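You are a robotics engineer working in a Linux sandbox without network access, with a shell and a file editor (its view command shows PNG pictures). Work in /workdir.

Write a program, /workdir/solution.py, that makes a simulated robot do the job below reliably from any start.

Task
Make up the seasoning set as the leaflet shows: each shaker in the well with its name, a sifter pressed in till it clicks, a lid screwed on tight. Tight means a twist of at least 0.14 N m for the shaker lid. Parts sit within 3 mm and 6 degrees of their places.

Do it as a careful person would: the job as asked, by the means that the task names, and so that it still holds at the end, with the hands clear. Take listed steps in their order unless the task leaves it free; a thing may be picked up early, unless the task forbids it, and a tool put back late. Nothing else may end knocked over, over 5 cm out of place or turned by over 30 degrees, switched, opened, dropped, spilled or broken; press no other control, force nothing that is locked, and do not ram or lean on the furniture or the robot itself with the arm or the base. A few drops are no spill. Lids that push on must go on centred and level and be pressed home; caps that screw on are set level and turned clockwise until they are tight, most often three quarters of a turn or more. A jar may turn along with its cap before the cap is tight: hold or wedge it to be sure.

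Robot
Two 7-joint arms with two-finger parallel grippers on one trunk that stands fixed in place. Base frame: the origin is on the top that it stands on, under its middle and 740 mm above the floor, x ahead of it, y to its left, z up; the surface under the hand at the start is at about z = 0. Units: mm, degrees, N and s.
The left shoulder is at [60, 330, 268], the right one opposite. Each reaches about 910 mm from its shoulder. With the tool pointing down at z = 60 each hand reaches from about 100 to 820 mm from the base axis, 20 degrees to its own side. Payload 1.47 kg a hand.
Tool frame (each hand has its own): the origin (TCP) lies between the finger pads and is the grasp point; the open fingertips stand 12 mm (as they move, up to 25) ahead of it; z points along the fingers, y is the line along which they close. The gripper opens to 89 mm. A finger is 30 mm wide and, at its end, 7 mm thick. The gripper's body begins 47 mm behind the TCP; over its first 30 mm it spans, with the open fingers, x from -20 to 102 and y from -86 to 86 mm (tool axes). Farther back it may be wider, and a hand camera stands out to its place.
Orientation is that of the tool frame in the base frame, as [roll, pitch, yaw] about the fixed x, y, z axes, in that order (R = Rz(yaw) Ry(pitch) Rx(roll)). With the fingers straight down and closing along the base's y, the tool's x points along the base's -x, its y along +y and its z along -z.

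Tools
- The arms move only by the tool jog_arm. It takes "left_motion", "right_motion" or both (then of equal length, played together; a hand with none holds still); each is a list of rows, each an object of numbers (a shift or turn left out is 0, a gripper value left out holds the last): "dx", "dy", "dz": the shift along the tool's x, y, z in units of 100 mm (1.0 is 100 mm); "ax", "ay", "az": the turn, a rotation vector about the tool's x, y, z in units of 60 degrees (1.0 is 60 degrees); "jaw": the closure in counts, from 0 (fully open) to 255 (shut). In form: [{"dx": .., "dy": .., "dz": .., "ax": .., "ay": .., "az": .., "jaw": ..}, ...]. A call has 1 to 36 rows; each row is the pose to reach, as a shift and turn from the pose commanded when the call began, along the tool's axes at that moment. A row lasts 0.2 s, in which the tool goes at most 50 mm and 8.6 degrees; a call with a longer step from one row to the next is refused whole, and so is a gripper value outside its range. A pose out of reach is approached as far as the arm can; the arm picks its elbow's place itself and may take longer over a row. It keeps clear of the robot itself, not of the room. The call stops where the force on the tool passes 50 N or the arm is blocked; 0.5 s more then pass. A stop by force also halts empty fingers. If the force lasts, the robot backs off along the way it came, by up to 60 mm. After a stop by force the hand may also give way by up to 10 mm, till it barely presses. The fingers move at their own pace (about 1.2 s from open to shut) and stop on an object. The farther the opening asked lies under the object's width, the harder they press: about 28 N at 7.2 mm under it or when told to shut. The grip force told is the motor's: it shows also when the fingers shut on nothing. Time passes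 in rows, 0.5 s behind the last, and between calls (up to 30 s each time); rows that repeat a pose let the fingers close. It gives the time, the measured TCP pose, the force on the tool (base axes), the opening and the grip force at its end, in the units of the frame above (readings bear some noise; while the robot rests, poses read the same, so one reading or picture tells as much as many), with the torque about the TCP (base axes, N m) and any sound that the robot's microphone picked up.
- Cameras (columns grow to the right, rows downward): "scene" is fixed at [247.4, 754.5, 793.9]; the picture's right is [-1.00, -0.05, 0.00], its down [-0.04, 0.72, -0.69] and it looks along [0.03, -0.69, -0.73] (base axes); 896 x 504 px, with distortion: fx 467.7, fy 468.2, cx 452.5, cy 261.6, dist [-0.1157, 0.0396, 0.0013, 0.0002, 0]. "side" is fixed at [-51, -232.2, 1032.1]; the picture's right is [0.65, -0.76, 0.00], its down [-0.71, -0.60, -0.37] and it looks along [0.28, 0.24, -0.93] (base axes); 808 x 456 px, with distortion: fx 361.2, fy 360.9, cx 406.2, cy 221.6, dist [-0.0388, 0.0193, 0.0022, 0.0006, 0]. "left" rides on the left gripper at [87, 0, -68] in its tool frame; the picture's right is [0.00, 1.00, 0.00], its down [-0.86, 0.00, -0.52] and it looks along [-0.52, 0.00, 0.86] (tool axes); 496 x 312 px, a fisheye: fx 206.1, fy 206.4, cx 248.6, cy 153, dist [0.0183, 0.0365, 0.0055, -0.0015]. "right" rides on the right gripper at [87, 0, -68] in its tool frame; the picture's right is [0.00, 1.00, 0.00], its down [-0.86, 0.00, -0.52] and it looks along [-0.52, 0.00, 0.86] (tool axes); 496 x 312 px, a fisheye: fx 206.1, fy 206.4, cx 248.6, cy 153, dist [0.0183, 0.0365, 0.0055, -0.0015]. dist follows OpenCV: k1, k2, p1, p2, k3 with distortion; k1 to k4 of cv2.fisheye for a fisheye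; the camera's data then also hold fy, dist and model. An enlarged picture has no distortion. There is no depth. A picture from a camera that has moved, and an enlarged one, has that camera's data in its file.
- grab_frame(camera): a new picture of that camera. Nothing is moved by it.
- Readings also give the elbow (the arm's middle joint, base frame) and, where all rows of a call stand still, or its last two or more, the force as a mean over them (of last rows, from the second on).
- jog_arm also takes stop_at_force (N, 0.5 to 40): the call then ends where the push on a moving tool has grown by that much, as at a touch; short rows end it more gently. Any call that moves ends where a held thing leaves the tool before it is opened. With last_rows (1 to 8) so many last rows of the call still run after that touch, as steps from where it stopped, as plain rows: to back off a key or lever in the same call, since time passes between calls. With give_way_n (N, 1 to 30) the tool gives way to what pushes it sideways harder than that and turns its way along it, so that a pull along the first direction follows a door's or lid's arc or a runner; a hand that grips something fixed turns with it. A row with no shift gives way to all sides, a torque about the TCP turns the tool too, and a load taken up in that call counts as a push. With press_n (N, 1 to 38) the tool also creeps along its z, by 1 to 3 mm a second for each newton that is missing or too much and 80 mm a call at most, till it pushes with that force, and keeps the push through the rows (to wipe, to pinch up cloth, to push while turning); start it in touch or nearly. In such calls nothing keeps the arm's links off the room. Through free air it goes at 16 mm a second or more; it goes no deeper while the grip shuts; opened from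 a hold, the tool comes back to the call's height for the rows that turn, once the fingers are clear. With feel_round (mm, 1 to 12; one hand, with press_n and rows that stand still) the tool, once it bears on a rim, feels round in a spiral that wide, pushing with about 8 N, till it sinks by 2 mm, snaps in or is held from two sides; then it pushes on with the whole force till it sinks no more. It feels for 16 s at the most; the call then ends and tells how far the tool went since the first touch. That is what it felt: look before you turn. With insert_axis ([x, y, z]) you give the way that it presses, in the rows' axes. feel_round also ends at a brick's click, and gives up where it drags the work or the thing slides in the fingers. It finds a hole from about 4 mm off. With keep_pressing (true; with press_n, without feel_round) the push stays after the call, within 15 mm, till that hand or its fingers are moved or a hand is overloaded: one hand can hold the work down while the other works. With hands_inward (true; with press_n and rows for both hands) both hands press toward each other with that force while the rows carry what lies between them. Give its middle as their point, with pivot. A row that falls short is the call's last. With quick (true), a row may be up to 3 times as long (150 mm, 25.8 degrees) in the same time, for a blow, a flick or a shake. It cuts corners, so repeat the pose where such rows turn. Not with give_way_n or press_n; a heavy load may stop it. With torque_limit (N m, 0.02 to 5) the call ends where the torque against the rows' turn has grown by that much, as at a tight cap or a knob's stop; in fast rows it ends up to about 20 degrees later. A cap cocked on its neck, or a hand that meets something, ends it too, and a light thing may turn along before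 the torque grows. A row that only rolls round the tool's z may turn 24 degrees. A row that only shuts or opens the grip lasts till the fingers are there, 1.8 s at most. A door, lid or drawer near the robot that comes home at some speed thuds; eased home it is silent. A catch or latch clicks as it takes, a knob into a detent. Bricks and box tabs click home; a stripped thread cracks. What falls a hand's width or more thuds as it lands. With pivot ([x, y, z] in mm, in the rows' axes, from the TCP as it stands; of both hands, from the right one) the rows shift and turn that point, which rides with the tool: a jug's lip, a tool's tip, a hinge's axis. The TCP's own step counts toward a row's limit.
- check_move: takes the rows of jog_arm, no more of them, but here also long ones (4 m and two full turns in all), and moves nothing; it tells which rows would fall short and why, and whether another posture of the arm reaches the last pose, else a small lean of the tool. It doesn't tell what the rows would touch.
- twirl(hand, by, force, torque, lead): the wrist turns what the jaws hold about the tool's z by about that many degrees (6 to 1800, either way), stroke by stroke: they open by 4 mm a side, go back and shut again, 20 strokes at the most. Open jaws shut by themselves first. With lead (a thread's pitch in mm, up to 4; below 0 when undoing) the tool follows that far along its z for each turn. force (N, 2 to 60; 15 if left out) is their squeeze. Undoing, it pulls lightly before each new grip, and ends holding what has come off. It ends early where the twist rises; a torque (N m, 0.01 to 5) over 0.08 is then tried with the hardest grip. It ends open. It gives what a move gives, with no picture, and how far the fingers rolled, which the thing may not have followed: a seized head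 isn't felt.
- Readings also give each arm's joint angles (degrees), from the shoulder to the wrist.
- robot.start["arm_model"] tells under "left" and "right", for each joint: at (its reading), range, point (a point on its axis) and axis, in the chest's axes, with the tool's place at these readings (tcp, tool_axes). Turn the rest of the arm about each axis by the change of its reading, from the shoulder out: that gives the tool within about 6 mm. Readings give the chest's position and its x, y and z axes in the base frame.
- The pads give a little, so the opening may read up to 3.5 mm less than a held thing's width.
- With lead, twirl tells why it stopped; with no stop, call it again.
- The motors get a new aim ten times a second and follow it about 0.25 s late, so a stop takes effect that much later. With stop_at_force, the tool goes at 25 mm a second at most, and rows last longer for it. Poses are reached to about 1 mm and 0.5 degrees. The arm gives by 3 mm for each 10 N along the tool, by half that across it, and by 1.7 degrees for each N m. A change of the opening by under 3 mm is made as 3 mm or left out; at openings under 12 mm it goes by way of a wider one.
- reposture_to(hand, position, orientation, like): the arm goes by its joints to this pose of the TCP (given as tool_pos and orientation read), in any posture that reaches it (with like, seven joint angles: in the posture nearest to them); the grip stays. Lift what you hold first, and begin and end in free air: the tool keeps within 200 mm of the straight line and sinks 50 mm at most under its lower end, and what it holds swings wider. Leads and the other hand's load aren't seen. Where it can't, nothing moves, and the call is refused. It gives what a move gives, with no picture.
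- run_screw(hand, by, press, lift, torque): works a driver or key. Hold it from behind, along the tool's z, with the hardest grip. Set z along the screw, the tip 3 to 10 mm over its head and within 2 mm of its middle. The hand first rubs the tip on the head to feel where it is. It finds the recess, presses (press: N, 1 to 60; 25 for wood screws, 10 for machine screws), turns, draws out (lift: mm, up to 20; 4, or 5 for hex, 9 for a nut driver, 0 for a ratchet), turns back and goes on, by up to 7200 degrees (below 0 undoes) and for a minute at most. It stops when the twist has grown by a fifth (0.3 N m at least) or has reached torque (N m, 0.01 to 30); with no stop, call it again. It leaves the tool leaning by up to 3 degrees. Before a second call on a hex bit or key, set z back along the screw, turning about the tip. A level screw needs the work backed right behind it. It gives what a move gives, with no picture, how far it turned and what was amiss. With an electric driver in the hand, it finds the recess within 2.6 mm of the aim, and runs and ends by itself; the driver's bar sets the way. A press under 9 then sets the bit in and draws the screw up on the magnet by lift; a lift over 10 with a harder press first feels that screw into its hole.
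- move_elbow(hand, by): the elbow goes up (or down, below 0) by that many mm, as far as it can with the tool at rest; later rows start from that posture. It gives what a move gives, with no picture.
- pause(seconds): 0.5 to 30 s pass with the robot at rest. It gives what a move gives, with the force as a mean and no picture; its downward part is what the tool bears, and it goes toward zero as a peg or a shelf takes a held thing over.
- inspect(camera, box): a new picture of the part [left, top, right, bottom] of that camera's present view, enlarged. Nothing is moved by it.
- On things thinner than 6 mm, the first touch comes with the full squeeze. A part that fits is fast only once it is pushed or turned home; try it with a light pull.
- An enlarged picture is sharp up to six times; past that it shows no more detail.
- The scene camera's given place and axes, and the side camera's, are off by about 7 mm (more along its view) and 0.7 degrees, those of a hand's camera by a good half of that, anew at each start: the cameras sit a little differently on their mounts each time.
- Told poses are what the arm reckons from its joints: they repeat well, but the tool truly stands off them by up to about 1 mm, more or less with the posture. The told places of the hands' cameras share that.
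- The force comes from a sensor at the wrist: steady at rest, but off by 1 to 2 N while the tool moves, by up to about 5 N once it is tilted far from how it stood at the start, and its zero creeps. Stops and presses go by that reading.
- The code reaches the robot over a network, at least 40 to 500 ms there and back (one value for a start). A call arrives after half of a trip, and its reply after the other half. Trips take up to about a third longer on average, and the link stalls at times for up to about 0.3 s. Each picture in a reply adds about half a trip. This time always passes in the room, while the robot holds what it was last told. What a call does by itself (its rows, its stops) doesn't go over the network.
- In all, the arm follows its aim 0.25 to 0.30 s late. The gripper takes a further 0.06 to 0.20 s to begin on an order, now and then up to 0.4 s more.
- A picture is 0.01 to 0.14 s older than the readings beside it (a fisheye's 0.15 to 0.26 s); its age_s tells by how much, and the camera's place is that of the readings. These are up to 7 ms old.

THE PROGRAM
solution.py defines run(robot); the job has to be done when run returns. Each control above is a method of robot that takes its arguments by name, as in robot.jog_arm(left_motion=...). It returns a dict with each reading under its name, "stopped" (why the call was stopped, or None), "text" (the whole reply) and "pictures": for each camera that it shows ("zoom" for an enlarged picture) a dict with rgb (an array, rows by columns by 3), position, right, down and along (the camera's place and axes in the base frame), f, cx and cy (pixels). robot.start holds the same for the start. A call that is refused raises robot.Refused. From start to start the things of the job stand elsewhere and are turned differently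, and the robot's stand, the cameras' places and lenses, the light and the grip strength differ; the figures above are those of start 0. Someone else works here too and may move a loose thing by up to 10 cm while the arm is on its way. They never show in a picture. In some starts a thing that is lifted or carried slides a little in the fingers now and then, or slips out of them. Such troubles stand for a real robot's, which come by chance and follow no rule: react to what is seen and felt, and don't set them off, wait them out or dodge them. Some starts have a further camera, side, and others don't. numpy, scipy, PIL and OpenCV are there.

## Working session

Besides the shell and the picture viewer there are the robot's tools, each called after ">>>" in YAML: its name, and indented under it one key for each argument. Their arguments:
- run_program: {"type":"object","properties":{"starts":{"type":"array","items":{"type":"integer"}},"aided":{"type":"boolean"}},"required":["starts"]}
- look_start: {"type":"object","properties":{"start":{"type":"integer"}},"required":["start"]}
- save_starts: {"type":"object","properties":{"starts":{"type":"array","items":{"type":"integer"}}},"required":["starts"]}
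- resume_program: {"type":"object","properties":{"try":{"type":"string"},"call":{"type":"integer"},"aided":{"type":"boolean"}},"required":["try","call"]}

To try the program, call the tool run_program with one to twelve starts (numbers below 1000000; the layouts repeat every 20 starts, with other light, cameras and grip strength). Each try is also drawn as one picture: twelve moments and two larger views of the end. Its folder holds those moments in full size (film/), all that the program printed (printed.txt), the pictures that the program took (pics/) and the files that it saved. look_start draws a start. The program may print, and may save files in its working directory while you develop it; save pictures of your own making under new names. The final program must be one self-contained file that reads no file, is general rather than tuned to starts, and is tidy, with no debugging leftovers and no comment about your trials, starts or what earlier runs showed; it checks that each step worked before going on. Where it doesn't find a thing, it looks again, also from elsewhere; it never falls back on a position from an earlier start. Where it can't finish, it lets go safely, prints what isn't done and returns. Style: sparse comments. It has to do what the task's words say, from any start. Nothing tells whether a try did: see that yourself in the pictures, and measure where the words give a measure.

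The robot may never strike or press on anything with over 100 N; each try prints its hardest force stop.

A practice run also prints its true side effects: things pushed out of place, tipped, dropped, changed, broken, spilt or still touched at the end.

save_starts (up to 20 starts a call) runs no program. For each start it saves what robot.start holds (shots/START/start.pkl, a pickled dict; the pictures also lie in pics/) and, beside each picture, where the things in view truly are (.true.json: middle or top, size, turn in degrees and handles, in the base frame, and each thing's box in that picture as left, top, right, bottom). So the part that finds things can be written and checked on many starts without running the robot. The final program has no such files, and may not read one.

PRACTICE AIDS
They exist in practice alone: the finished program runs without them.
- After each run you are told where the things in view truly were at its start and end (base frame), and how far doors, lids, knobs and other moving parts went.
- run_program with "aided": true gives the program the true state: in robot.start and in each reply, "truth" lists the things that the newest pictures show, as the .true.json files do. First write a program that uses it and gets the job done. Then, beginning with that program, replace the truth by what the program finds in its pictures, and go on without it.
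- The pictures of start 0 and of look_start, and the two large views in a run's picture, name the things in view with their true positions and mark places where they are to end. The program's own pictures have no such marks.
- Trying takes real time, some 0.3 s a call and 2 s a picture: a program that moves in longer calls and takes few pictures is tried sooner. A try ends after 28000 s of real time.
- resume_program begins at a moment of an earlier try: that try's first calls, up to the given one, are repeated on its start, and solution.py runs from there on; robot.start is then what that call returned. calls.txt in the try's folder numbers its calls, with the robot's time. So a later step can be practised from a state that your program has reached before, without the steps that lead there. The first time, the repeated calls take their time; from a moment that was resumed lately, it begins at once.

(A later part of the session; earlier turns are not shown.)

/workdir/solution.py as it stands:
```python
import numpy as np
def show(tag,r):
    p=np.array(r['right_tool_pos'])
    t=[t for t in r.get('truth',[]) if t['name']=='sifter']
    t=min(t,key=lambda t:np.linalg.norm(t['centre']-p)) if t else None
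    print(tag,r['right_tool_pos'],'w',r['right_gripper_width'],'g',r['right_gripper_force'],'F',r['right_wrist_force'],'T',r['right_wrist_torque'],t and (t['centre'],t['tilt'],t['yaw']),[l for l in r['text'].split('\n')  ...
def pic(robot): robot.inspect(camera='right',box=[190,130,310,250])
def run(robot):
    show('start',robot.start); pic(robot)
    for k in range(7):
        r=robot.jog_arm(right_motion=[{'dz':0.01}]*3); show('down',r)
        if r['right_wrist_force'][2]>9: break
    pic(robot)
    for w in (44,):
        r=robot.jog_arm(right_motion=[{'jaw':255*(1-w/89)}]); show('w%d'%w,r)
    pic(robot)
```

View /workdir/pics/m.png

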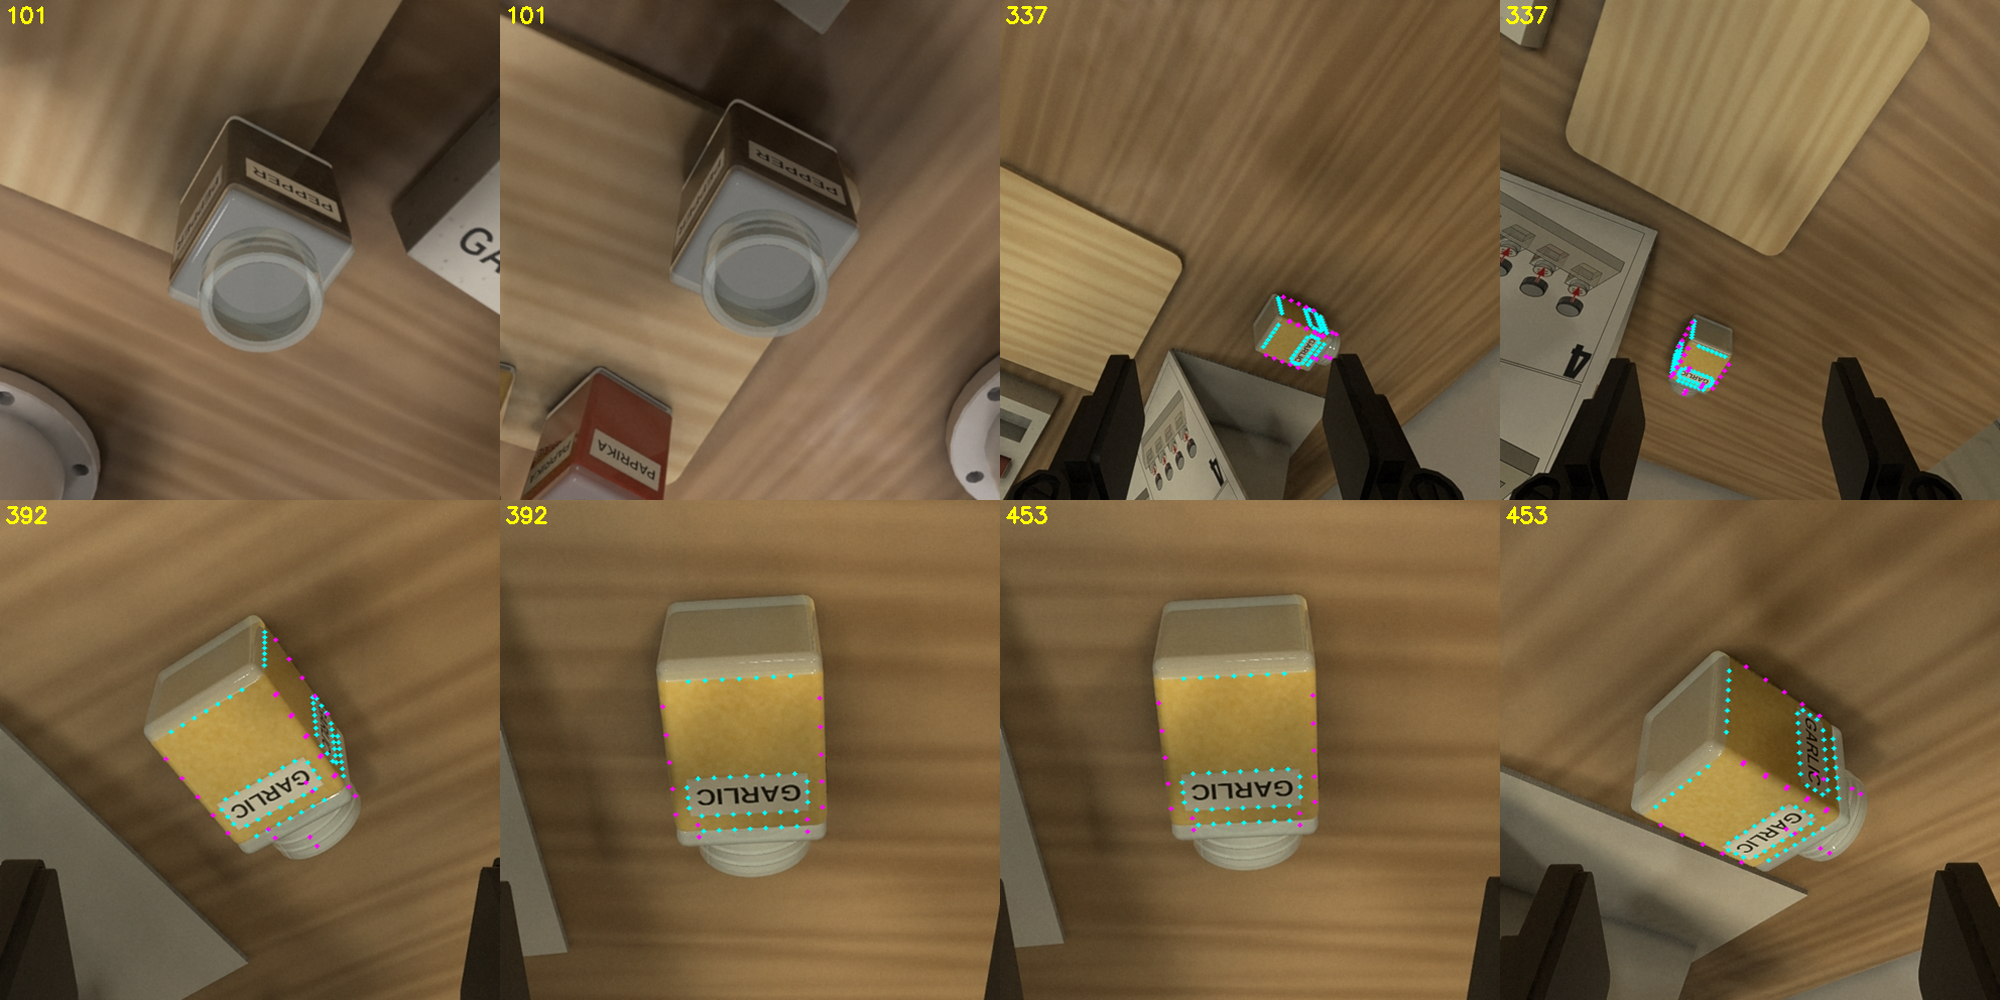

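```bash
cd /workdir/dev && git status --short | head -30 && wc -l *.py && cat build.sh && cat p0_geom.py p1_arm.py
```

```text
    65 base.py
    12 calls.py
    47 collect.py
     3 data.py
    65 dbg.py
    37 e_reach.py
    12 ed.py
    25 exp.py
    20 fake.py
    55 kin.py
    17 lg.py
    36 lib.py
    10 mont.py
   184 p0_geom.py
   257 p1_arm.py
    60 p2_view.py
   205 p3_fit.py
   180 p4_find.py
   135 p5_plan.py
   414 p6_job.py
    12 show.py
    12 t1.py
    17 t2.py
     7 t_a.py
    12 t_cal.py
    21 t_find.py
    14 t_held.py
    12 t_lab.py
    12 t_lab2.py
    42 t_lid.py
    14 t_read.py
    48 t_reg.py
    35 t_reg2.py
    23 t_sh.py
    20 t_sh2.py
     7 x_head.py
    12 x_release.py
  2159 total
#!/bin/bash
# build.sh [debug files...]
cd /workdir/dev
python3 - "$@" <<'P'
import sys, glob
parts=[open(f).read().strip('\n') for f in sorted(glob.glob('p[0-9]_*.py'))+sys.argv[1:]]
open('/workdir/solution.py','w').write('\n\n\n'.join(parts)+'\n')
P
python3 -m py_compile /workdir/solution.py && wc -l /workdir/solution.py
"""Makes up the seasoning set: shakers into their wells, sifters pressed in, lids screwed on."""
import functools
import heapq
import itertools
import re
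from collections import namedtuple

import cv2
import numpy as np
from scipy.optimize import linear_sum_assignment
from scipy.spatial.transform import Rotation

UP = np.array([0.0, 0.0, 1.0])
FLIP = np.diag([1.0, -1.0, -1.0])
SPICES = ('garlic', 'paprika', 'basil', 'pepper')

# Sizes in mm. A thing's frame has its origin in the middle and z along its axis.
SIZE = {'shaker': (42, 42, 72), 'sifter': (34, 34, 11), 'lid': (42, 42, 20), 'neck': (34, 34, 0), 'block': (304, 96, 30),
        'leaflet': (420, 4, 297), 'lid board': (220, 220, 10), 'shaker board': (190, 190, 10)}
ROUND = ('sifter', 'lid', 'post')
WELL_X, WELL_Y, WELL_WIDTH, WELL_FLOOR = (-112.5, -37.5, 37.5, 112.5), 12.0, 44.0, 10.0
BOARD_TOP = 10.0
LEAFLET_LEAN = 27.0
NECK_TOP = WELL_FLOOR + 72
SIFTER_TOP = NECK_TOP + 4
LID_TOP = NECK_TOP + 8
THREAD_PITCH, LID_TORQUE = 4.0, 0.25

CAMERA_AT = np.array([87.0, 0.0, -68.0])
CAMERA_AXES = np.array([[0, 1, 0], [-0.8557, 0, -0.5175], [-0.5175, 0, 0.8557]])
OPEN = 89.0
CLEARANCE = 16.0


class Trouble(Exception):
    """A step did not work out."""


class Slipped(Trouble):
    """A held thing has left the fingers."""


# ---------------------------------------------------------------- geometry

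def rv(degrees):
    return Rotation.from_rotvec(degrees, degrees=True).as_matrix()


def rotvec(R):
    return Rotation.from_matrix(R).as_rotvec(degrees=True)


def ry(a):
    c, s = np.cos(a), np.sin(a)
    o = np.zeros_like(c)
    return np.stack([c, o, s, o, o + 1, o, -s, o, c], -1).reshape(np.shape(c) + (3, 3))


def rz(a):
    c, s = np.cos(a), np.sin(a)
    o = np.zeros_like(c)
    return np.stack([c, -s, o, s, c, o, o, o, o + 1], -1).reshape(np.shape(c) + (3, 3))


def yawed(degrees):
    return rz(np.radians(degrees))


def wrap(angle, period=360):
    return (angle + period / 2) % period - period / 2


def unit(v):
    return v / (np.linalg.norm(v, axis=-1, keepdims=True) + 1e-12)


def bearing(v):
    return np.degrees(np.arctan2(v[1], v[0]))


def at_height(p, z):
    return np.array([p[0], p[1], z], float)


def lean_of(axis):
    """The rotation vector that takes the vertical to an axis."""
    across = np.cross(UP, axis)
    return unit(across) * np.degrees(np.arctan2(np.linalg.norm(across), axis[2]))


def facing(heading, pitch=0.0):
    """Fingers down, the camera's side toward heading; pitch swings the fingers to that side."""
    return yawed(heading) @ FLIP @ ry(np.radians(pitch))


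def heading_and_lean(R):
    lean = lean_of(-R[:, 2])
    return bearing(rv(-lean) @ R[:, 0]), lean


def lattice(low, high, step):
    """Points on the faces of a box."""
    ticks = [np.linspace(a, b, int(np.ceil(abs(b - a) / step)) + 1) for a, b in zip(low, high)]
    points = np.stack(np.meshgrid(*ticks, indexing='ij'), -1).reshape(-1, 3)
    return points[(np.isclose(points, low) | np.isclose(points, high)).any(1)]


class Thing:
    def __init__(self, kind, p, R=np.eye(3), size=None, name=None):
        self.kind, self.name = kind, name or kind
        self.p, self.R = np.array(p, float), np.array(R, float)
        self.half = np.array(SIZE[kind] if size is None else size, float) / 2
        self.score = self.match = 0.0

    def moved(self, p, R=None):
        return Thing(self.kind, p, self.R if R is None else R, 2 * self.half, self.name)

    def place(self, points):
        return np.asarray(points, float) @ self.R.T + self.p

    def outline(self, margin=0.0, step=14):
        """Points on the thing's surface, or a margin outside it."""
        points = lattice(-self.half - margin, self.half + margin, step)
        if self.kind in ROUND:
            points[:, :2] = unit(points[:, :2]) * np.abs(points[:, :2]).max(1, keepdims=True)
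        return self.place(points)

    @property
    def tilt(self):
        return np.degrees(np.arccos(np.clip(self.R[2, 2], -1, 1)))

    @property
    def yaw(self):
        return bearing(self.R[:, 0])

    def distance(self, points):
        """Signed distance of points from the thing."""
        local = (points - self.p) @ self.R
        if self.kind in ROUND:
            return box_distance(np.stack([np.hypot(local[..., 0], local[..., 1]), local[..., 2]], -1), self.half[1:])
        return box_distance(local, self.half)

    def hides(self, points, eye):
        """Whether the thing's box lies between the eye and each point."""
        start, way = (eye - self.p) @ self.R, (points - eye) @ self.R
        way = np.where(np.abs(way) < 1e-6, 1e-6, way)
        a, b = (-self.half - start) / way, (self.half - start) / way
        enter, leave = np.minimum(a, b).max(-1), np.maximum(a, b).min(-1)
        return (enter < leave) & (enter < 0.99) & (leave > 0)


def box_distance(local, half):
    out = np.abs(local) - half
    return np.linalg.norm(np.maximum(out, 0), axis=-1) + np.minimum(out.max(-1), 0)


def tip_reach(width):
    """How far the fingertips stand ahead of the TCP: the fingers swing on 55 mm links."""
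    return np.sqrt(55 ** 2 - (width / 2 - 9) ** 2) - 30


def finger_boxes(width):
    y, z = width / 2, tip_reach(width)
    boxes = [((-15, y, z - 9), (15, y + 7, z)), ((-15, y, z - 42), (15, y + 13.5, z - 9)),
             ((-15, y, z - 58), (15, y + 22, z - 42)), ((-15, y, z - 90), (15, y + 43, z - 58))]
    return boxes + [((a[0], -b[1], a[2]), (b[0], -a[1], b[2])) for a, b in boxes]


HAND_BODY = np.vstack([lattice(*box, 22) for box in (
    ((-22, -52, -77), (22, 52, -47)), ((-42, -55, -150), (42, 55, -77)), ((-68, -25, -170), (-42, 25, -95)),
    ((66, -20, -92), (104, 20, -47)), ((42, -10, -125), (66, 10, -75)), ((-48, -48, -290), (48, 48, -150)))])


def hand_points(width):
    return np.vstack([HAND_BODY] + [lattice(*box, 8 if box[1][2] > 0 else 16) for box in finger_boxes(width)])


def gap(points, obstacles):
    """The least distance of some points from a list of things."""
    low, high = points.min(0), points.max(0)
    near = [t for t in obstacles if (np.maximum(low - t.p, t.p - high) < np.abs(t.R) @ t.half + 40).all()]
    return min([40.0] + [t.distance(points).min() for t in near])


# ---------------------------------------------------------------- arms

class Chain:
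    """Closed-form kinematics of one arm, from the model that the robot tells."""

    def __init__(self, model, chest):
        points = np.array(model['point'] + [model['tcp']], float)
        axes = np.array(model['axis'], float)
        for j, angle in enumerate(model['at']):
            back = rv(-angle * axes[j] / np.linalg.norm(axes[j]))
            points[j + 1:] = (points[j + 1:] - points[j]) @ back.T + points[j]
            axes[j + 1:] = axes[j + 1:] @ back.T
        self.sign = np.sign(axes[:, 1] + axes[:, 2])
        self.limits = np.array(model['range'], float)
        self.shoulder = points[0] + chest
        self.upper, self.fore, self.hand = np.diff(points[[0, 3, 5, 7]], axis=0) * [1, 0, 1]

    def postures(self, p, R):
        """All postures (degrees) that reach a pose, with the points that outline their elbows."""
        q7 = np.radians(np.arange(-174.0, 175, 2))
        R6 = R @ np.diag([-1.0, -1, 1]) @ rz(-q7)
        reach = p - R6 @ self.hand - self.shoulder
        a, b = np.linalg.norm(self.upper), np.linalg.norm(self.fore)
        with np.errstate(invalid='ignore'):
            bend = np.arccos(((reach ** 2).sum(1) - a * a - b * b) / (2 * a * b))
            q4 = bend + np.arctan2(*self.upper[::2]) - np.arctan2(*self.fore[::2])
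            v = ry(-q4) @ self.upper + self.fore
            u = np.einsum('nji,nj->ni', R6, reach)
            q5 = np.arcsin(-u[:, 1] / v[:, 0])
        q4, q7, u, v, R6 = (np.concatenate([x, x]) for x in (q4, q7, u, v, R6))
        q5 = np.r_[q5, np.pi - q5]
        q6 = np.arctan2(v[:, 0] * np.cos(q5), v[:, 2]) - np.arctan2(u[:, 0], u[:, 2])
        R4 = R6 @ ry(-q6) @ rz(-q5)
        R3 = R4 @ ry(-q4)
        q1 = np.arctan2(R3[:, 1, 2], R3[:, 0, 2])
        q2 = np.arccos(np.clip(R3[:, 2, 2], -1, 1))
        q3 = np.arctan2(R3[:, 2, 1], -R3[:, 2, 0])
        q = np.degrees(np.c_[q1, q2, q3, q4, q5, q6, q7])
        q = np.r_[q, q * [1, -1, 1, 1, 1, 1, 1] + [180, 0, 180, 0, 0, 0, 0]] * self.sign
        q[:, [0, 2, 4, 5]] = wrap(q[:, [0, 2, 4, 5]])
        elbow = self.shoulder + R3 @ self.upper
        outline = np.stack([elbow, elbow - R3[:, :, 0] * self.upper[0], elbow + R4[:, :, 0] * self.fore[0]], 1)
        outline = np.r_[outline, outline]
        ok = ((q > self.limits[:, 0]) & (q < self.limits[:, 1])).all(1)
        return q[ok], outline[ok]

    def rated(self, p, R):
        """Postures for a pose and their costs: elbow up and clear of the side wall, joints off their ends."""
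        q, outline = self.postures(p, R)
        margin = np.minimum(q - self.limits[:, 0], self.limits[:, 1] - q)
        margin[:, 3] = 2 * np.minimum(q[:, 3] - 30, margin[:, 3])
        sideways = np.abs((outline[:, 0] - self.shoulder) @ unit(np.cross(UP, p - self.shoulder)))
        outward = -outline[:, :, 1].min(1) - 330
        cost = ((np.clip(30 - margin, 0, None) ** 2).sum(1) / 100 + (sideways / 130) ** 2
                + (q[:, 2] / 120) ** 2 + (q[:, 4] / 120) ** 2 + (np.clip(outward - 45, 0, None) / 15) ** 2)
        ok = (outline[:, 0, 2] > 290) & (outward < 85) & (margin.min(1) > 4) & (np.abs(q[:, 4]) < 120)
        return q[ok], cost[ok]

    def strain(self, p, R):
        crossing = max(-p[1] * np.sign(self.shoulder[1]) - 130, 0) / 25
        return min(self.rated(p, R)[1], default=np.inf) + crossing

    def easiest(self, p, R):
        q, cost = self.rated(p, R)
        return q[cost.argmin()]

    def roll(self, q):
        """How far the hand is rolled clockwise from having its camera outward."""
        return self.sign[6] * q[6]

    def follow(self, poses, start=None):
        """The cheapest smooth run of postures through some poses, and its cost."""
        layers = [] if start is None else [(np.array([start]), np.zeros(1), None)]
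        for p, R in poses:
            q, cost = self.rated(p, R)
            if not len(q):
                return None, np.inf
            came = None
            if layers:
                before, spent, _ = layers[-1]
                change = q[:, None] - before
                total = spent + (change ** 2) @ [0.3, 1, 0.3, 1, 1, 1, 0.2] / 40 ** 2
                total += ((change[..., 0] + change[..., 2]) / 40) ** 2
                came = total.argmin(1)
                cost = cost + total.min(1)
            layers.append((q, cost, came))
        index, run = layers[-1][1].argmin(), []
        for q, _, came in layers[::-1][:len(poses)]:
            run.append(q[index])
            index = came[index] if came is not None else 0
        return run[::-1], layers[-1][1].min()


class Arm:
    def __init__(self, robot, side, readings):
        self.robot, self.side, self.readings = robot, side, readings
        self.chain = Chain(robot.start['arm_model'][side], np.array(robot.start['chest position']))
        self.lens = robot.start['pictures'][side]
        self.mount = np.zeros(6)
        self.load = None  # the held thing, in the tool's frame
        self.heard = ''

    @property
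    def p(self):
        return np.array(self.readings[self.side + '_tool_pos'], float)

    @property
    def R(self):
        return Rotation.from_euler('xyz', self.readings[self.side + '_orientation'], degrees=True).as_matrix()

    @property
    def joints(self):
        return np.array(self.readings[self.side + '_joint angles'], float)

    @property
    def width(self):
        return self.readings[self.side + '_gripper_width']

    @property
    def held(self):
        return self.load.moved(self.p + self.R @ self.load.p, self.R @ self.load.R)

    def call(self, control, **arguments):
        try:
            reply = getattr(self.robot, control)(**arguments)
        except self.robot.Refused as refusal:
            raise Trouble(f'{control} was refused: {refusal}')
        self.readings.update(reply)
        self.heard += ' '.join(re.findall('heard:.*', reply['text']))
        if self.load is not None and self.width < 2 * self.load.half[1] - 10:
            lost, self.load = self.held, None
            raise Slipped(f'the {lost.name} has slipped out of the {self.side} hand', lost)
        return reply

    def jog(self, rows, **options):
        return self.call('jog_arm', **{self.side + '_motion': rows}, **options)

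    def line(self, p, R, step, **options):
        shift, turn = self.R.T @ (p - self.p), rotvec(self.R.T @ R)
        count = int(np.clip(np.ceil(max(np.linalg.norm(shift) / step, np.linalg.norm(turn) / 6)), 1, 36))
        whole = np.r_[shift / 100, turn / 60]
        return self.jog([dict(zip(('dx', 'dy', 'dz', 'ax', 'ay', 'az'), (whole * (i + 1) / count).tolist()))
                         for i in range(count)], **options)

    def glide(self, p, R=None):
        """A straight move through free air."""
        R = self.R if R is None else R
        for _ in range(2):
            stopped = self.line(p, R, 14)['stopped']
            if stopped:
                raise Trouble(stopped)
            if np.linalg.norm(self.p - p) < 4:
                return
        raise Trouble(f'the {self.side} arm fell short')

    def feel(self, p, force, step=2.0):
        """A slow straight move that ends at a touch; tells whether it did."""
        return bool(self.line(p, self.R, step, stop_at_force=force)['stopped'])

    def settle(self, p, R, slack=0.25):
        """Works off the last millimetre."""
        for k in range(10):
            miss, turn = p - self.p, rotvec(R @ self.R.T)
            if max(np.linalg.norm(miss * (1, 1, 0.3)), 0.6 * np.linalg.norm(turn)) < slack + 0.06 * k:
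                break
            self.line(self.p + 0.6 * miss, rv(0.6 * turn) @ self.R, 5)

    def grip(self, width):
        self.jog([{'jaw': float(np.clip(255 * (1 - width / OPEN), 0, 255))}])

    def release(self):
        self.load = None
        self.grip(self.width + 11)

    def rest(self):
        self.call('pause', seconds=0.5)

    def shape(self):
        return np.vstack([hand_points(self.width)] + ([] if self.load is None else [self.load.outline()]))

    def route(self, p, R, height, arc, haste):
        """Poses from here to a goal: up, across at a height (straight, or round the shoulder), down."""
        shoulder = self.chain.shoulder
        (a0, lean0), (a1, lean1) = heading_and_lean(self.R), heading_and_lean(R)
        out0, out1 = (self.p - shoulder)[:2], (p - shoulder)[:2]
        b0, b1 = bearing(out0), bearing(out1)
        guess0, guess1 = b0 - self.chain.roll(self.joints), b1 - self.chain.roll(self.chain.easiest(p, R))
        a0, a1 = guess0 + wrap(a0 - guess0), guess1 + wrap(a1 - guess1)
        z0, z1 = max(height, self.p[2]), max(height, p[2])
        turns = max(abs(a1 - a0) / 100, np.linalg.norm(lean1 - lean0) / 20) * (1 + abs(haste))
        count = int(np.ceil(max(np.linalg.norm(out1 - out0) / 130, abs(b1 - b0) / 25, turns, abs(z1 - z0) / 130, 1)))
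        poses = [(at_height(self.p, z0), self.R)] if z0 > self.p[2] + 3 else []
        for t in np.arange(1, count + 1) / count:
            out, turned_by = out0 + t * (out1 - out0), np.clip(t + haste * min(t, 1 - t), 0, 1)
            if arc:
                radius = (1 - t) * np.linalg.norm(out0) + t * np.linalg.norm(out1)
                out = yawed(b0 + t * (b1 - b0))[:2, 0] * radius
            poses.append((at_height(shoulder[:2] + out, z0 + t * (z1 - z0)),
                          rv(lean0 + turned_by * (lean1 - lean0)) @ facing(a0 + turned_by * (a1 - a0))))
        return poses + [(p, R)] * int(z1 > p[2] + 1)

    def clears(self, poses, obstacles):
        """Whether a route keeps its distance; near its ends it only has to come no closer than they are."""
        shape, poses = self.shape(), [(self.p, self.R)] + poses
        ends = [(p, min(gap(shape @ R.T + p, obstacles) - 1, CLEARANCE)) for p, R in (poses[0], poses[-1])]
        for (p0, R0), (p1, R1) in zip(poses, poses[1:]):
            turn = rotvec(R0.T @ R1)
            for t in np.arange(1, 7) / 6:
                p = p0 + t * (p1 - p0)
                needed = min(least + np.linalg.norm((p - end)[:2]) / 5 for end, least in ends)
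                if gap(shape @ (R0 @ rv(t * turn)).T + p, obstacles) < min(needed, CLEARANCE):
                    return False
        return True

    def travel(self, p, R, obstacles, onward=()):
        """Goes to a pose through free air, arriving in a posture that suits the poses to follow."""
        p = np.array(p, float)
        if self.chain.strain(p, R) == np.inf:
            raise Trouble(f'the {self.side} arm cannot reach {p.round()}')
        lowest, ways = min(self.p[2], p[2]), []
        for height in [lowest] + [z for z in (110, 140, 175, 220, 270, 330) if z > lowest + 10]:
            for haste, arc in itertools.product((0, 1, -1), (True, False)):
                if haste and ways:
                    break
                poses = self.route(p, R, height, arc, haste)
                if self.clears(poses, obstacles):
                    run, cost = self.chain.follow(poses + list(onward), self.joints)
                    ways += [] if run is None else [(cost / len(run) + height / 30, poses, run)]
            if any(way[0] < height / 30 + 2.5 for way in ways):
                break
        if not ways:
            raise Trouble(f'the {self.side} arm finds no way to {p.round()}')
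        for (point, frame), q in zip(*min(ways, key=lambda way: way[0])[1:]):
            angles = Rotation.from_matrix(frame).as_euler('xyz', degrees=True)
            reply = self.call('reposture_to', hand=self.side, position=point.tolist(),
                              orientation=angles.tolist(), like=q.tolist())
            if reply['stopped']:
                self.rest()
                raise Trouble(reply['stopped'])
        self.rest()

    def picture(self, points):
        """An enlarged picture that takes in some points."""
        rays = (points - self.p - self.R @ CAMERA_AT) @ self.R @ CAMERA_AXES.T
        angle = np.arctan2(np.hypot(rays[:, 0], rays[:, 1]), rays[:, 2])[:, None]
        bent = angle * np.polyval([*self.lens['dist'][::-1], 1], angle ** 2)
        pixels = (self.lens['cx'], self.lens['cy']) + self.lens['f'] * bent * unit(rays[:, :2])
        box = np.clip(np.r_[pixels.min(0), pixels.max(0)], 0, np.tile(self.lens['rgb'].shape[1::-1], 2))
        if min(box[2:] - box[:2]) < 15:
            raise Trouble(f'the place is out of the {self.side} camera\'s view')
        return self.zoom(box)

    def zoom(self, box):
        reply = self.call('inspect', camera=self.side, box=[int(v) for v in box])
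        return View(reply['pictures']['zoom'], self, self.width)

bash: git: command not found
```

```bash
cd /workdir/dev && cat p2_view.py p3_fit.py
```

```text
# ---------------------------------------------------------------- pictures

# Pictures are judged by three tints, from log colour: lightness, greyness (against wood) and greenness.
TINTS = np.array([[1 / 3, 1 / 3, 1 / 3], [-1, 0, 1], [-0.5, 1, -0.5]], np.float32)


class View:
    """A hand camera's enlarged picture; its pose follows the arm's present estimate of the camera's mount."""

    def __init__(self, picture, arm, width):
        self.picture, self.arm = picture, arm
        self.told = np.array([picture['right'], picture['down'], picture['along']], float)
        self.size = np.array(picture['rgb'].shape[1::-1])
        self.colours = [cv2.GaussianBlur(picture['rgb'].astype(np.float32), (0, 0), 0.7) + 4]
        for _ in range(5):
            self.colours.append(cv2.pyrDown(self.colours[-1]))
        self.tinted = [np.log(level) @ TINTS.T for level in self.colours]
        tool = self.told.T @ CAMERA_AXES
        tcp = picture['position'] - tool @ CAMERA_AT
        self.fingers = [Thing('finger', tcp + tool @ np.add(a, b) / 2, tool, np.subtract(b, a) + 3)
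                        for a, b in finger_boxes(width)]

    @property
    def position(self):
        return self.picture['position'] + self.arm.mount[:3] @ self.told

    @property
    def matrix(self):
        pic = self.picture
        lens = np.array([[pic['f'], 0, pic['cx']], [0, pic['f'], pic['cy']], [0, 0, 1]])
        return lens @ rv(self.arm.mount[3:]) @ self.told

    def project(self, points):
        return flatten((points - self.position) @ self.matrix.T)

    def scale(self, point):
        """Pixels for each mm at a point."""
        return self.picture['f'] / max((point - self.position) @ self.told[2], 20)

    def inside(self, pixels, border=2):
        return ((pixels > border) & (pixels < self.size - 1 - border)).all(-1)

    def sees(self, points, blockers=()):
        seen = self.inside(self.project(points))
        for thing in (*self.fingers, *blockers):
            seen &= ~thing.hides(points, self.position)
        return seen


def flatten(rays):
    return rays[..., :2] / np.maximum(rays[..., 2:], 1)


def sample(levels, pixels, sigma):
    """A picture's values at some pixels, smoothed over about sigma pixels; NaN outside it."""
    level = int(np.clip(round(np.log2(sigma / 0.8)), 0, len(levels) - 1))
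    where = (pixels.reshape(-1, 2) / 2 ** level).astype(np.float32)
    table = np.concatenate([where, np.zeros((256 - len(where) % 256, 2), np.float32)]).reshape(-1, 256, 2)
    values = cv2.remap(levels[level], table, None, cv2.INTER_LINEAR, borderValue=(np.nan,) * 4)
    return values.reshape(-1, 3)[:len(where)].reshape(pixels.shape[:-1] + (3,))
# ---------------------------------------------------------------- fitting things to pictures

# How the tints fall across a border, from its inner to its outer side; 1 is a clear border.
GREY, LIGHT, PALE, HOLE, BOARD, ANY = (0, 4, 0), (4, 0, 0), (2, 3, 0), (-3, 0, 0), (3, -1, 8), (0, 0, 0)
BORDER = np.dtype([('at', 'f4', 3), ('out', 'f4', 3), ('face', 'f4', 3), ('key', 'f4', 3), ('room', 'f4'), ('exact', '?')])


def straight(a, b, out, face, key, room, step, exact=True):
    """A border from a to b on a face; room is how far its two sides keep their looks."""
    count = max(round(np.linalg.norm(np.subtract(b, a)) / step), 1)
    return np.array([(a + np.subtract(b, a) * (i + 0.5) / count, out, face, key, room, exact)
                     for i in range(count)], BORDER)


def circle(x, y, z, radius, key, room, count, slope=0):
    """A round border; with a slope it counts only on the side that is near the camera (or far, below 0)."""
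    outs = rz(np.arange(count) * 2 * np.pi / count)[:, :, 0]
    return np.array([((x, y, z) + radius * out, out, unit(UP + slope * out), key, room, True) for out in outs], BORDER)


def rectangle(x, y, z, length, width, key, room, step, corner=2):
    sides = []
    for turn, (a, b) in zip(rz(np.arange(4) * np.pi / 2), [(length / 2, width / 2), (width / 2, length / 2)] * 2):
        sides.append(straight(turn @ (a, corner - b, z) + (x, y, 0), turn @ (a, b - corner, z) + (x, y, 0),
                              turn[:, 0], UP, key, room, step))
    return np.concatenate(sides)


def turned(borders, R):
    borders = borders.copy()
    for field in ('at', 'out', 'face'):
        borders[field] = borders[field] @ R.T
    return borders


def shaker_borders():
    front, side = np.array([1, 0, 0]), np.array([0, 1, 0])
    face = [straight((x, -15, z), (x, 15, z), out * UP, front, PALE, room, 4.5)
            for x, z, out, room in ((21.2, 10.2, 1, 3), (21.2, -1.9, -1, 3), (20.5, 15.8, -1, 4), (20.6, -30.6, 1, 3))]
    for s in (-1, 1):
        face += [straight((21.3, 16.05 * s, -1), (21.3, 16.05 * s, 9), s * side, front, PALE, 2, 3.4),
                 straight((20.5, 20 * s, -28), (20.5, 20 * s, 14), -s * side, front, PALE, 6, 8, False),
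                 straight((0, 16.5 * s, 26), (0, 16.5 * s, 35), s * side, front, GREY, 6, 4, False)]
    face.append(straight((20, -17, 22), (20, 17, 22), front, UP, GREY, 6, 5, False))
    return np.concatenate([turned(np.concatenate(face), yawed(90 * k)) for k in range(4)]
                          + [circle(0, 0, 35.9, 17, PALE, 2, 24), circle(0, 0, 35.3, 13.65, np.negative(LIGHT), 2, 20)])


SIFTER_RIM = circle(0, 0, 5.1, 16.7, GREY, 6, 40)
SIFTER_HOLES = np.concatenate([circle(x, y, 5.5, 1.8, HOLE, 1.8, 10)
                               for x, y, _ in [(0, 0, 0), *8 * rz(np.arange(6) * np.pi / 3)[:, :, 0]]])
BORDERS = {
    'shaker': shaker_borders(),
    'lid': np.concatenate([circle(0, 0, 9.1, 20.55, GREY, 7, 48, 3.5), circle(0, 0, 10.2, 19.7, GREY, 7, 48, -3.5)]),
    'sifter': np.concatenate([SIFTER_RIM, SIFTER_HOLES]),
    'lid board': rectangle(0, 0, 5, 220, 220, BOARD, 12, 10, 14),
    'shaker board': rectangle(0, 0, 5, 190, 190, BOARD, 12, 10, 14),
    'leaflet': np.concatenate([straight((-205, -2, -148.5), (205, -2, -148.5), -UP, (0, -1, 0), GREY, 16, 8)] + [
        straight((210 * s, -2, -145), (210 * s, -2, 30), (s, 0, 0), (0, -1, 0), GREY, 16, 8) for s in (-1, 1)]),
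    'block': np.concatenate([rectangle(0, 0, 15, 304, 96, PALE, 12, 6)]
                            + [rectangle(x, WELL_Y, 15, WELL_WIDTH, WELL_WIDTH, np.negative(LIGHT), 12, 5) for x in WELL_X]),
}

# Caps in the fingers lie in shadow and in front of anything; so does a sifter in its shaker.
CLOSE_BORDERS = {
    'shaker': BORDERS['shaker'],
    'neck': np.concatenate([circle(0, 0, 0, 13.4, ANY, 2, 48), circle(0, 0, 0, 17, ANY, 2, 48)]),
    'lid': np.concatenate([circle(0, 0, 10, 19.65, ANY, 3, 72), circle(0, 0, -10, 20.7, ANY, 4, 48, 50),
                           circle(0, 0, 8.9, 20.5, ANY, 1, 32, 50)]),
    'sifter': np.concatenate([circle(0, 0, 5.5, 16.25, ANY, 3, 48, -3.5), circle(0, 0, 1.5, 16.87, ANY, 2, 24, 50), SIFTER_HOLES]),
}


def clearness(fall, key):
    clear = sum(fall[..., k] * key[..., k] for k in range(3))
    return clear if key.any(-1).all() else np.where(key.any(-1), clear, 4 * np.linalg.norm(fall, axis=-1))


def agreement(borders, views, p, R, blur):
    """For many poses, how well the pictures show borders where a thing would have them, give or take blur mm."""
    blur = min(blur, borders['room'].max())
    step = borders['out'] * np.minimum(blur, borders['room'])[:, None]
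    sides = np.concatenate([borders['at'] - step, borders['at'] + step]).astype(np.float32)
    sides = np.c_[sides, np.ones(len(sides), np.float32)]
    total = np.zeros(len(p))
    for view in views:
        near = view.inside(view.project(p), -np.linalg.norm(step + borders['at'], axis=1).max() * view.scale(p.mean(0)))
        if not near.any():
            continue
        away = p[near] - view.position
        poses = (view.matrix @ np.concatenate([R[near], away[..., None]], 2)).astype(np.float32)
        u, v, depth = (poses[:, k] @ sides.T for k in range(3))
        depth = np.maximum(depth, 1)
        tints = sample(view.tinted, np.stack([u / depth, v / depth], -1), 0.45 * blur * view.scale(p[near].mean(0)))
        clear = clearness(tints[:, :len(borders)] - tints[:, len(borders):], borders['key'])
        eye = -np.einsum('nij,ni->nj', R[near], away).astype(np.float32)
        shown = (eye @ borders['face'].T - (borders['at'] * borders['face']).sum(1)) / np.linalg.norm(eye, axis=1)[:, None]
        total[near] += np.nansum(np.clip(3 * shown - 0.3, 0, 1) * (clear / (1 + np.abs(clear)) - 0.15), 1)
    return total / len(borders)


def search(thing, views, spread, blurs, borders=None, count=200, axes=np.eye(3)):
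    """Moves a thing to where it agrees best with the pictures; spread is in mm and degrees, along the axes."""
    borders = BORDERS[thing.kind] if borders is None else borders
    random = np.random.default_rng(0)
    mean, root = np.zeros(6), np.diag(np.array(spread, float)) @ np.kron(np.eye(2), axes.T)
    for blur in blurs:
        tries = mean + random.standard_normal((count, len(root))) @ root
        tries[0] = mean
        score = agreement(borders, views, thing.p + tries[:, :3], rv(tries[:, 3:]) @ thing.R, blur)
        best = tries[np.argsort(-score)[:count // 12]]
        root = np.vstack([(best - best.mean(0)) * 1.1 / np.sqrt(len(best)), 0.3 * np.linalg.qr(root)[1]])
        mean = best[:len(best) // 2].mean(0)
    found = thing.moved(thing.p + mean[:3], rv(mean[3:]) @ thing.R)
    found.score = score.max()
    return found


def sightings(view, thing, reach, blockers=(), borders=None):
    """Where a thing's borders lie in a picture, within reach mm: points, pixels, directions across, and clearness."""
    borders = BORDERS[thing.kind] if borders is None else borders
    points = thing.place(borders['at'])
    facing_us = (unit(view.position - points) * (borders['face'] @ thing.R.T)).sum(1)
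    keep = borders['exact'] & (facing_us > 0.2) & view.sees(points, blockers)
    borders, points = borders[keep], points[keep]
    at, scale = view.project(points), view.scale(thing.p)
    along = unit(view.project(points + np.cross(borders['face'], borders['out']) @ thing.R.T) - at)
    across = view.project(points + borders['out'] @ thing.R.T) - at
    across -= along * (across * along).sum(1, keepdims=True)
    span = np.maximum(np.minimum(reach * scale, 0.7 * borders['room'] * np.linalg.norm(across, axis=1)), 2.0)
    across = unit(across)
    sigma = max(reach * scale / 8, 1.0)
    ticks = np.linspace(-1, 1, 21)
    line = at[:, None] + across[:, None] * (span[:, None] * ticks)[..., None]
    inner, outer = (sum(sample(view.colours, line + (side * across + shift * along)[:, None] * sigma, sigma)
                        for shift in (-2, 0, 2)) for side in (-1.2, 1.2))
    fall = 3 * (inner - outer) / np.mean(inner + outer, 1, keepdims=True) @ TINTS.T
    clear = np.nan_to_num(clearness(fall, borders['key'][:, None]))
    peaks = (clear[:, 1:-1] >= clear[:, 2:]) & (clear[:, 1:-1] > clear[:, :-2])
    best = (clear[:, 1:-1] * peaks * np.exp(-ticks[1:-1] ** 2)).argmax(1)
    row = np.arange(len(best))
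    a, b, c = (clear[row, best + k] for k in range(3))
    offset = (ticks[best + 1] + 0.1 * np.clip((a - c) / (2 * (a - 2 * b + c) - 1e-9), -1, 1)) * span
    return borders['at'], at + across * offset[:, None], across / scale, np.clip(2 * b - 0.2, 0, 1) * peaks[row, best]


def misfit(view, thing, seen):
    local, pixels, across, _ = seen
    return ((view.project(thing.place(local)) - pixels) * across).sum(1)


def solve(misfits, weights, start, spread, tolerance):
    """Robust least squares, with each unknown held near zero by its spread."""
    x, spread = np.array(start, float), np.array(spread, float)
    free = np.flatnonzero(spread)
    for _ in range(5):
        r = misfits(x)
        J = np.array([(misfits(x + 0.01 * np.eye(len(x))[k]) - r) / 0.01 for k in free]).T.reshape(len(r), len(free))
        w = weights / (1 + (r / tolerance) ** 2) ** 2 / 0.4 ** 2
        hold = 1 / spread[free] ** 2
        x[free] -= np.linalg.solve(J.T * w @ J + np.diag(hold), J.T * w @ r + hold * x[free])
    return x


def fit(thing, views, spread, reaches=(2.5, 1.5, 1.0), blockers=(), borders=None, axes=np.eye(3)):
    """Lays a thing's borders onto those in the pictures. Its match is the share of them that is found in place."""
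    def posed(x):
        return thing.moved(thing.p + axes @ x[:3], rv(axes @ x[3:]) @ thing.R)

    def misfits(x):
        return np.concatenate([misfit(view, posed(x), s) for view, s in zip(views, seen)])

    x = np.zeros(6)
    for reach in reaches:
        seen = [sightings(view, posed(x), reach, blockers, borders) for view in views]
        weights = np.concatenate([s[3] for s in seen])
        x = solve(misfits, weights, x, spread, 0.6 * reach)
    found = posed(x)
    found.score = thing.score
    found.match = (weights * np.exp(-(misfits(x) / (0.6 * min(reach, 1))) ** 2)).sum() / max(len(weights), 20)
    return found


def calibrate(arm, views, block):
    """Finds how a hand's camera sits on its mount from several pictures of the block; gives the block's place."""
    def misfits(x):
        arm.mount = x[:6]
        posed = [block.moved(block.p + x[6:9] + slack[:3], yawed(x[9]) @ block.R @ rv(slack[3:])) for slack in x[10:].reshape(-1, 6)]
        return np.concatenate([misfit(*each) for each in zip(views, posed, seen)])

    seen, matches = [], []
    for view in views:
        alone = search(block, [view], (6, 6, 5, 0, 0, 1.5), (8, 6, 4, 3, 2, 1.5))
        alone = fit(alone, [view], (9, 9, 9, 1, 1, 3), (3, 2, 1.2))
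        seen.append(sightings(view, alone, 1.2))
        matches.append(alone.match)
    # Besides the mount and the block, each picture has a little slack: the arm stands off its told poses.
    spread = (3, 3, 3, 0.35, 0.35, 0.35, 20, 20, 0, 5) + (0.4, 0.4, 0.4, 1, 0.15, 0.04) * len(views)
    x = np.r_[arm.mount, np.zeros(len(spread) - 6)]
    for tolerance in (20, 3, 1):
        x = solve(misfits, np.concatenate([s[3] * (match > 0.5) for s, match in zip(seen, matches)]), x, spread, tolerance)
    arm.mount = x[:6]
    block = block.moved(block.p + x[6:9], yawed(x[9]) @ block.R)
    block.match = np.median(matches)
    return block
```

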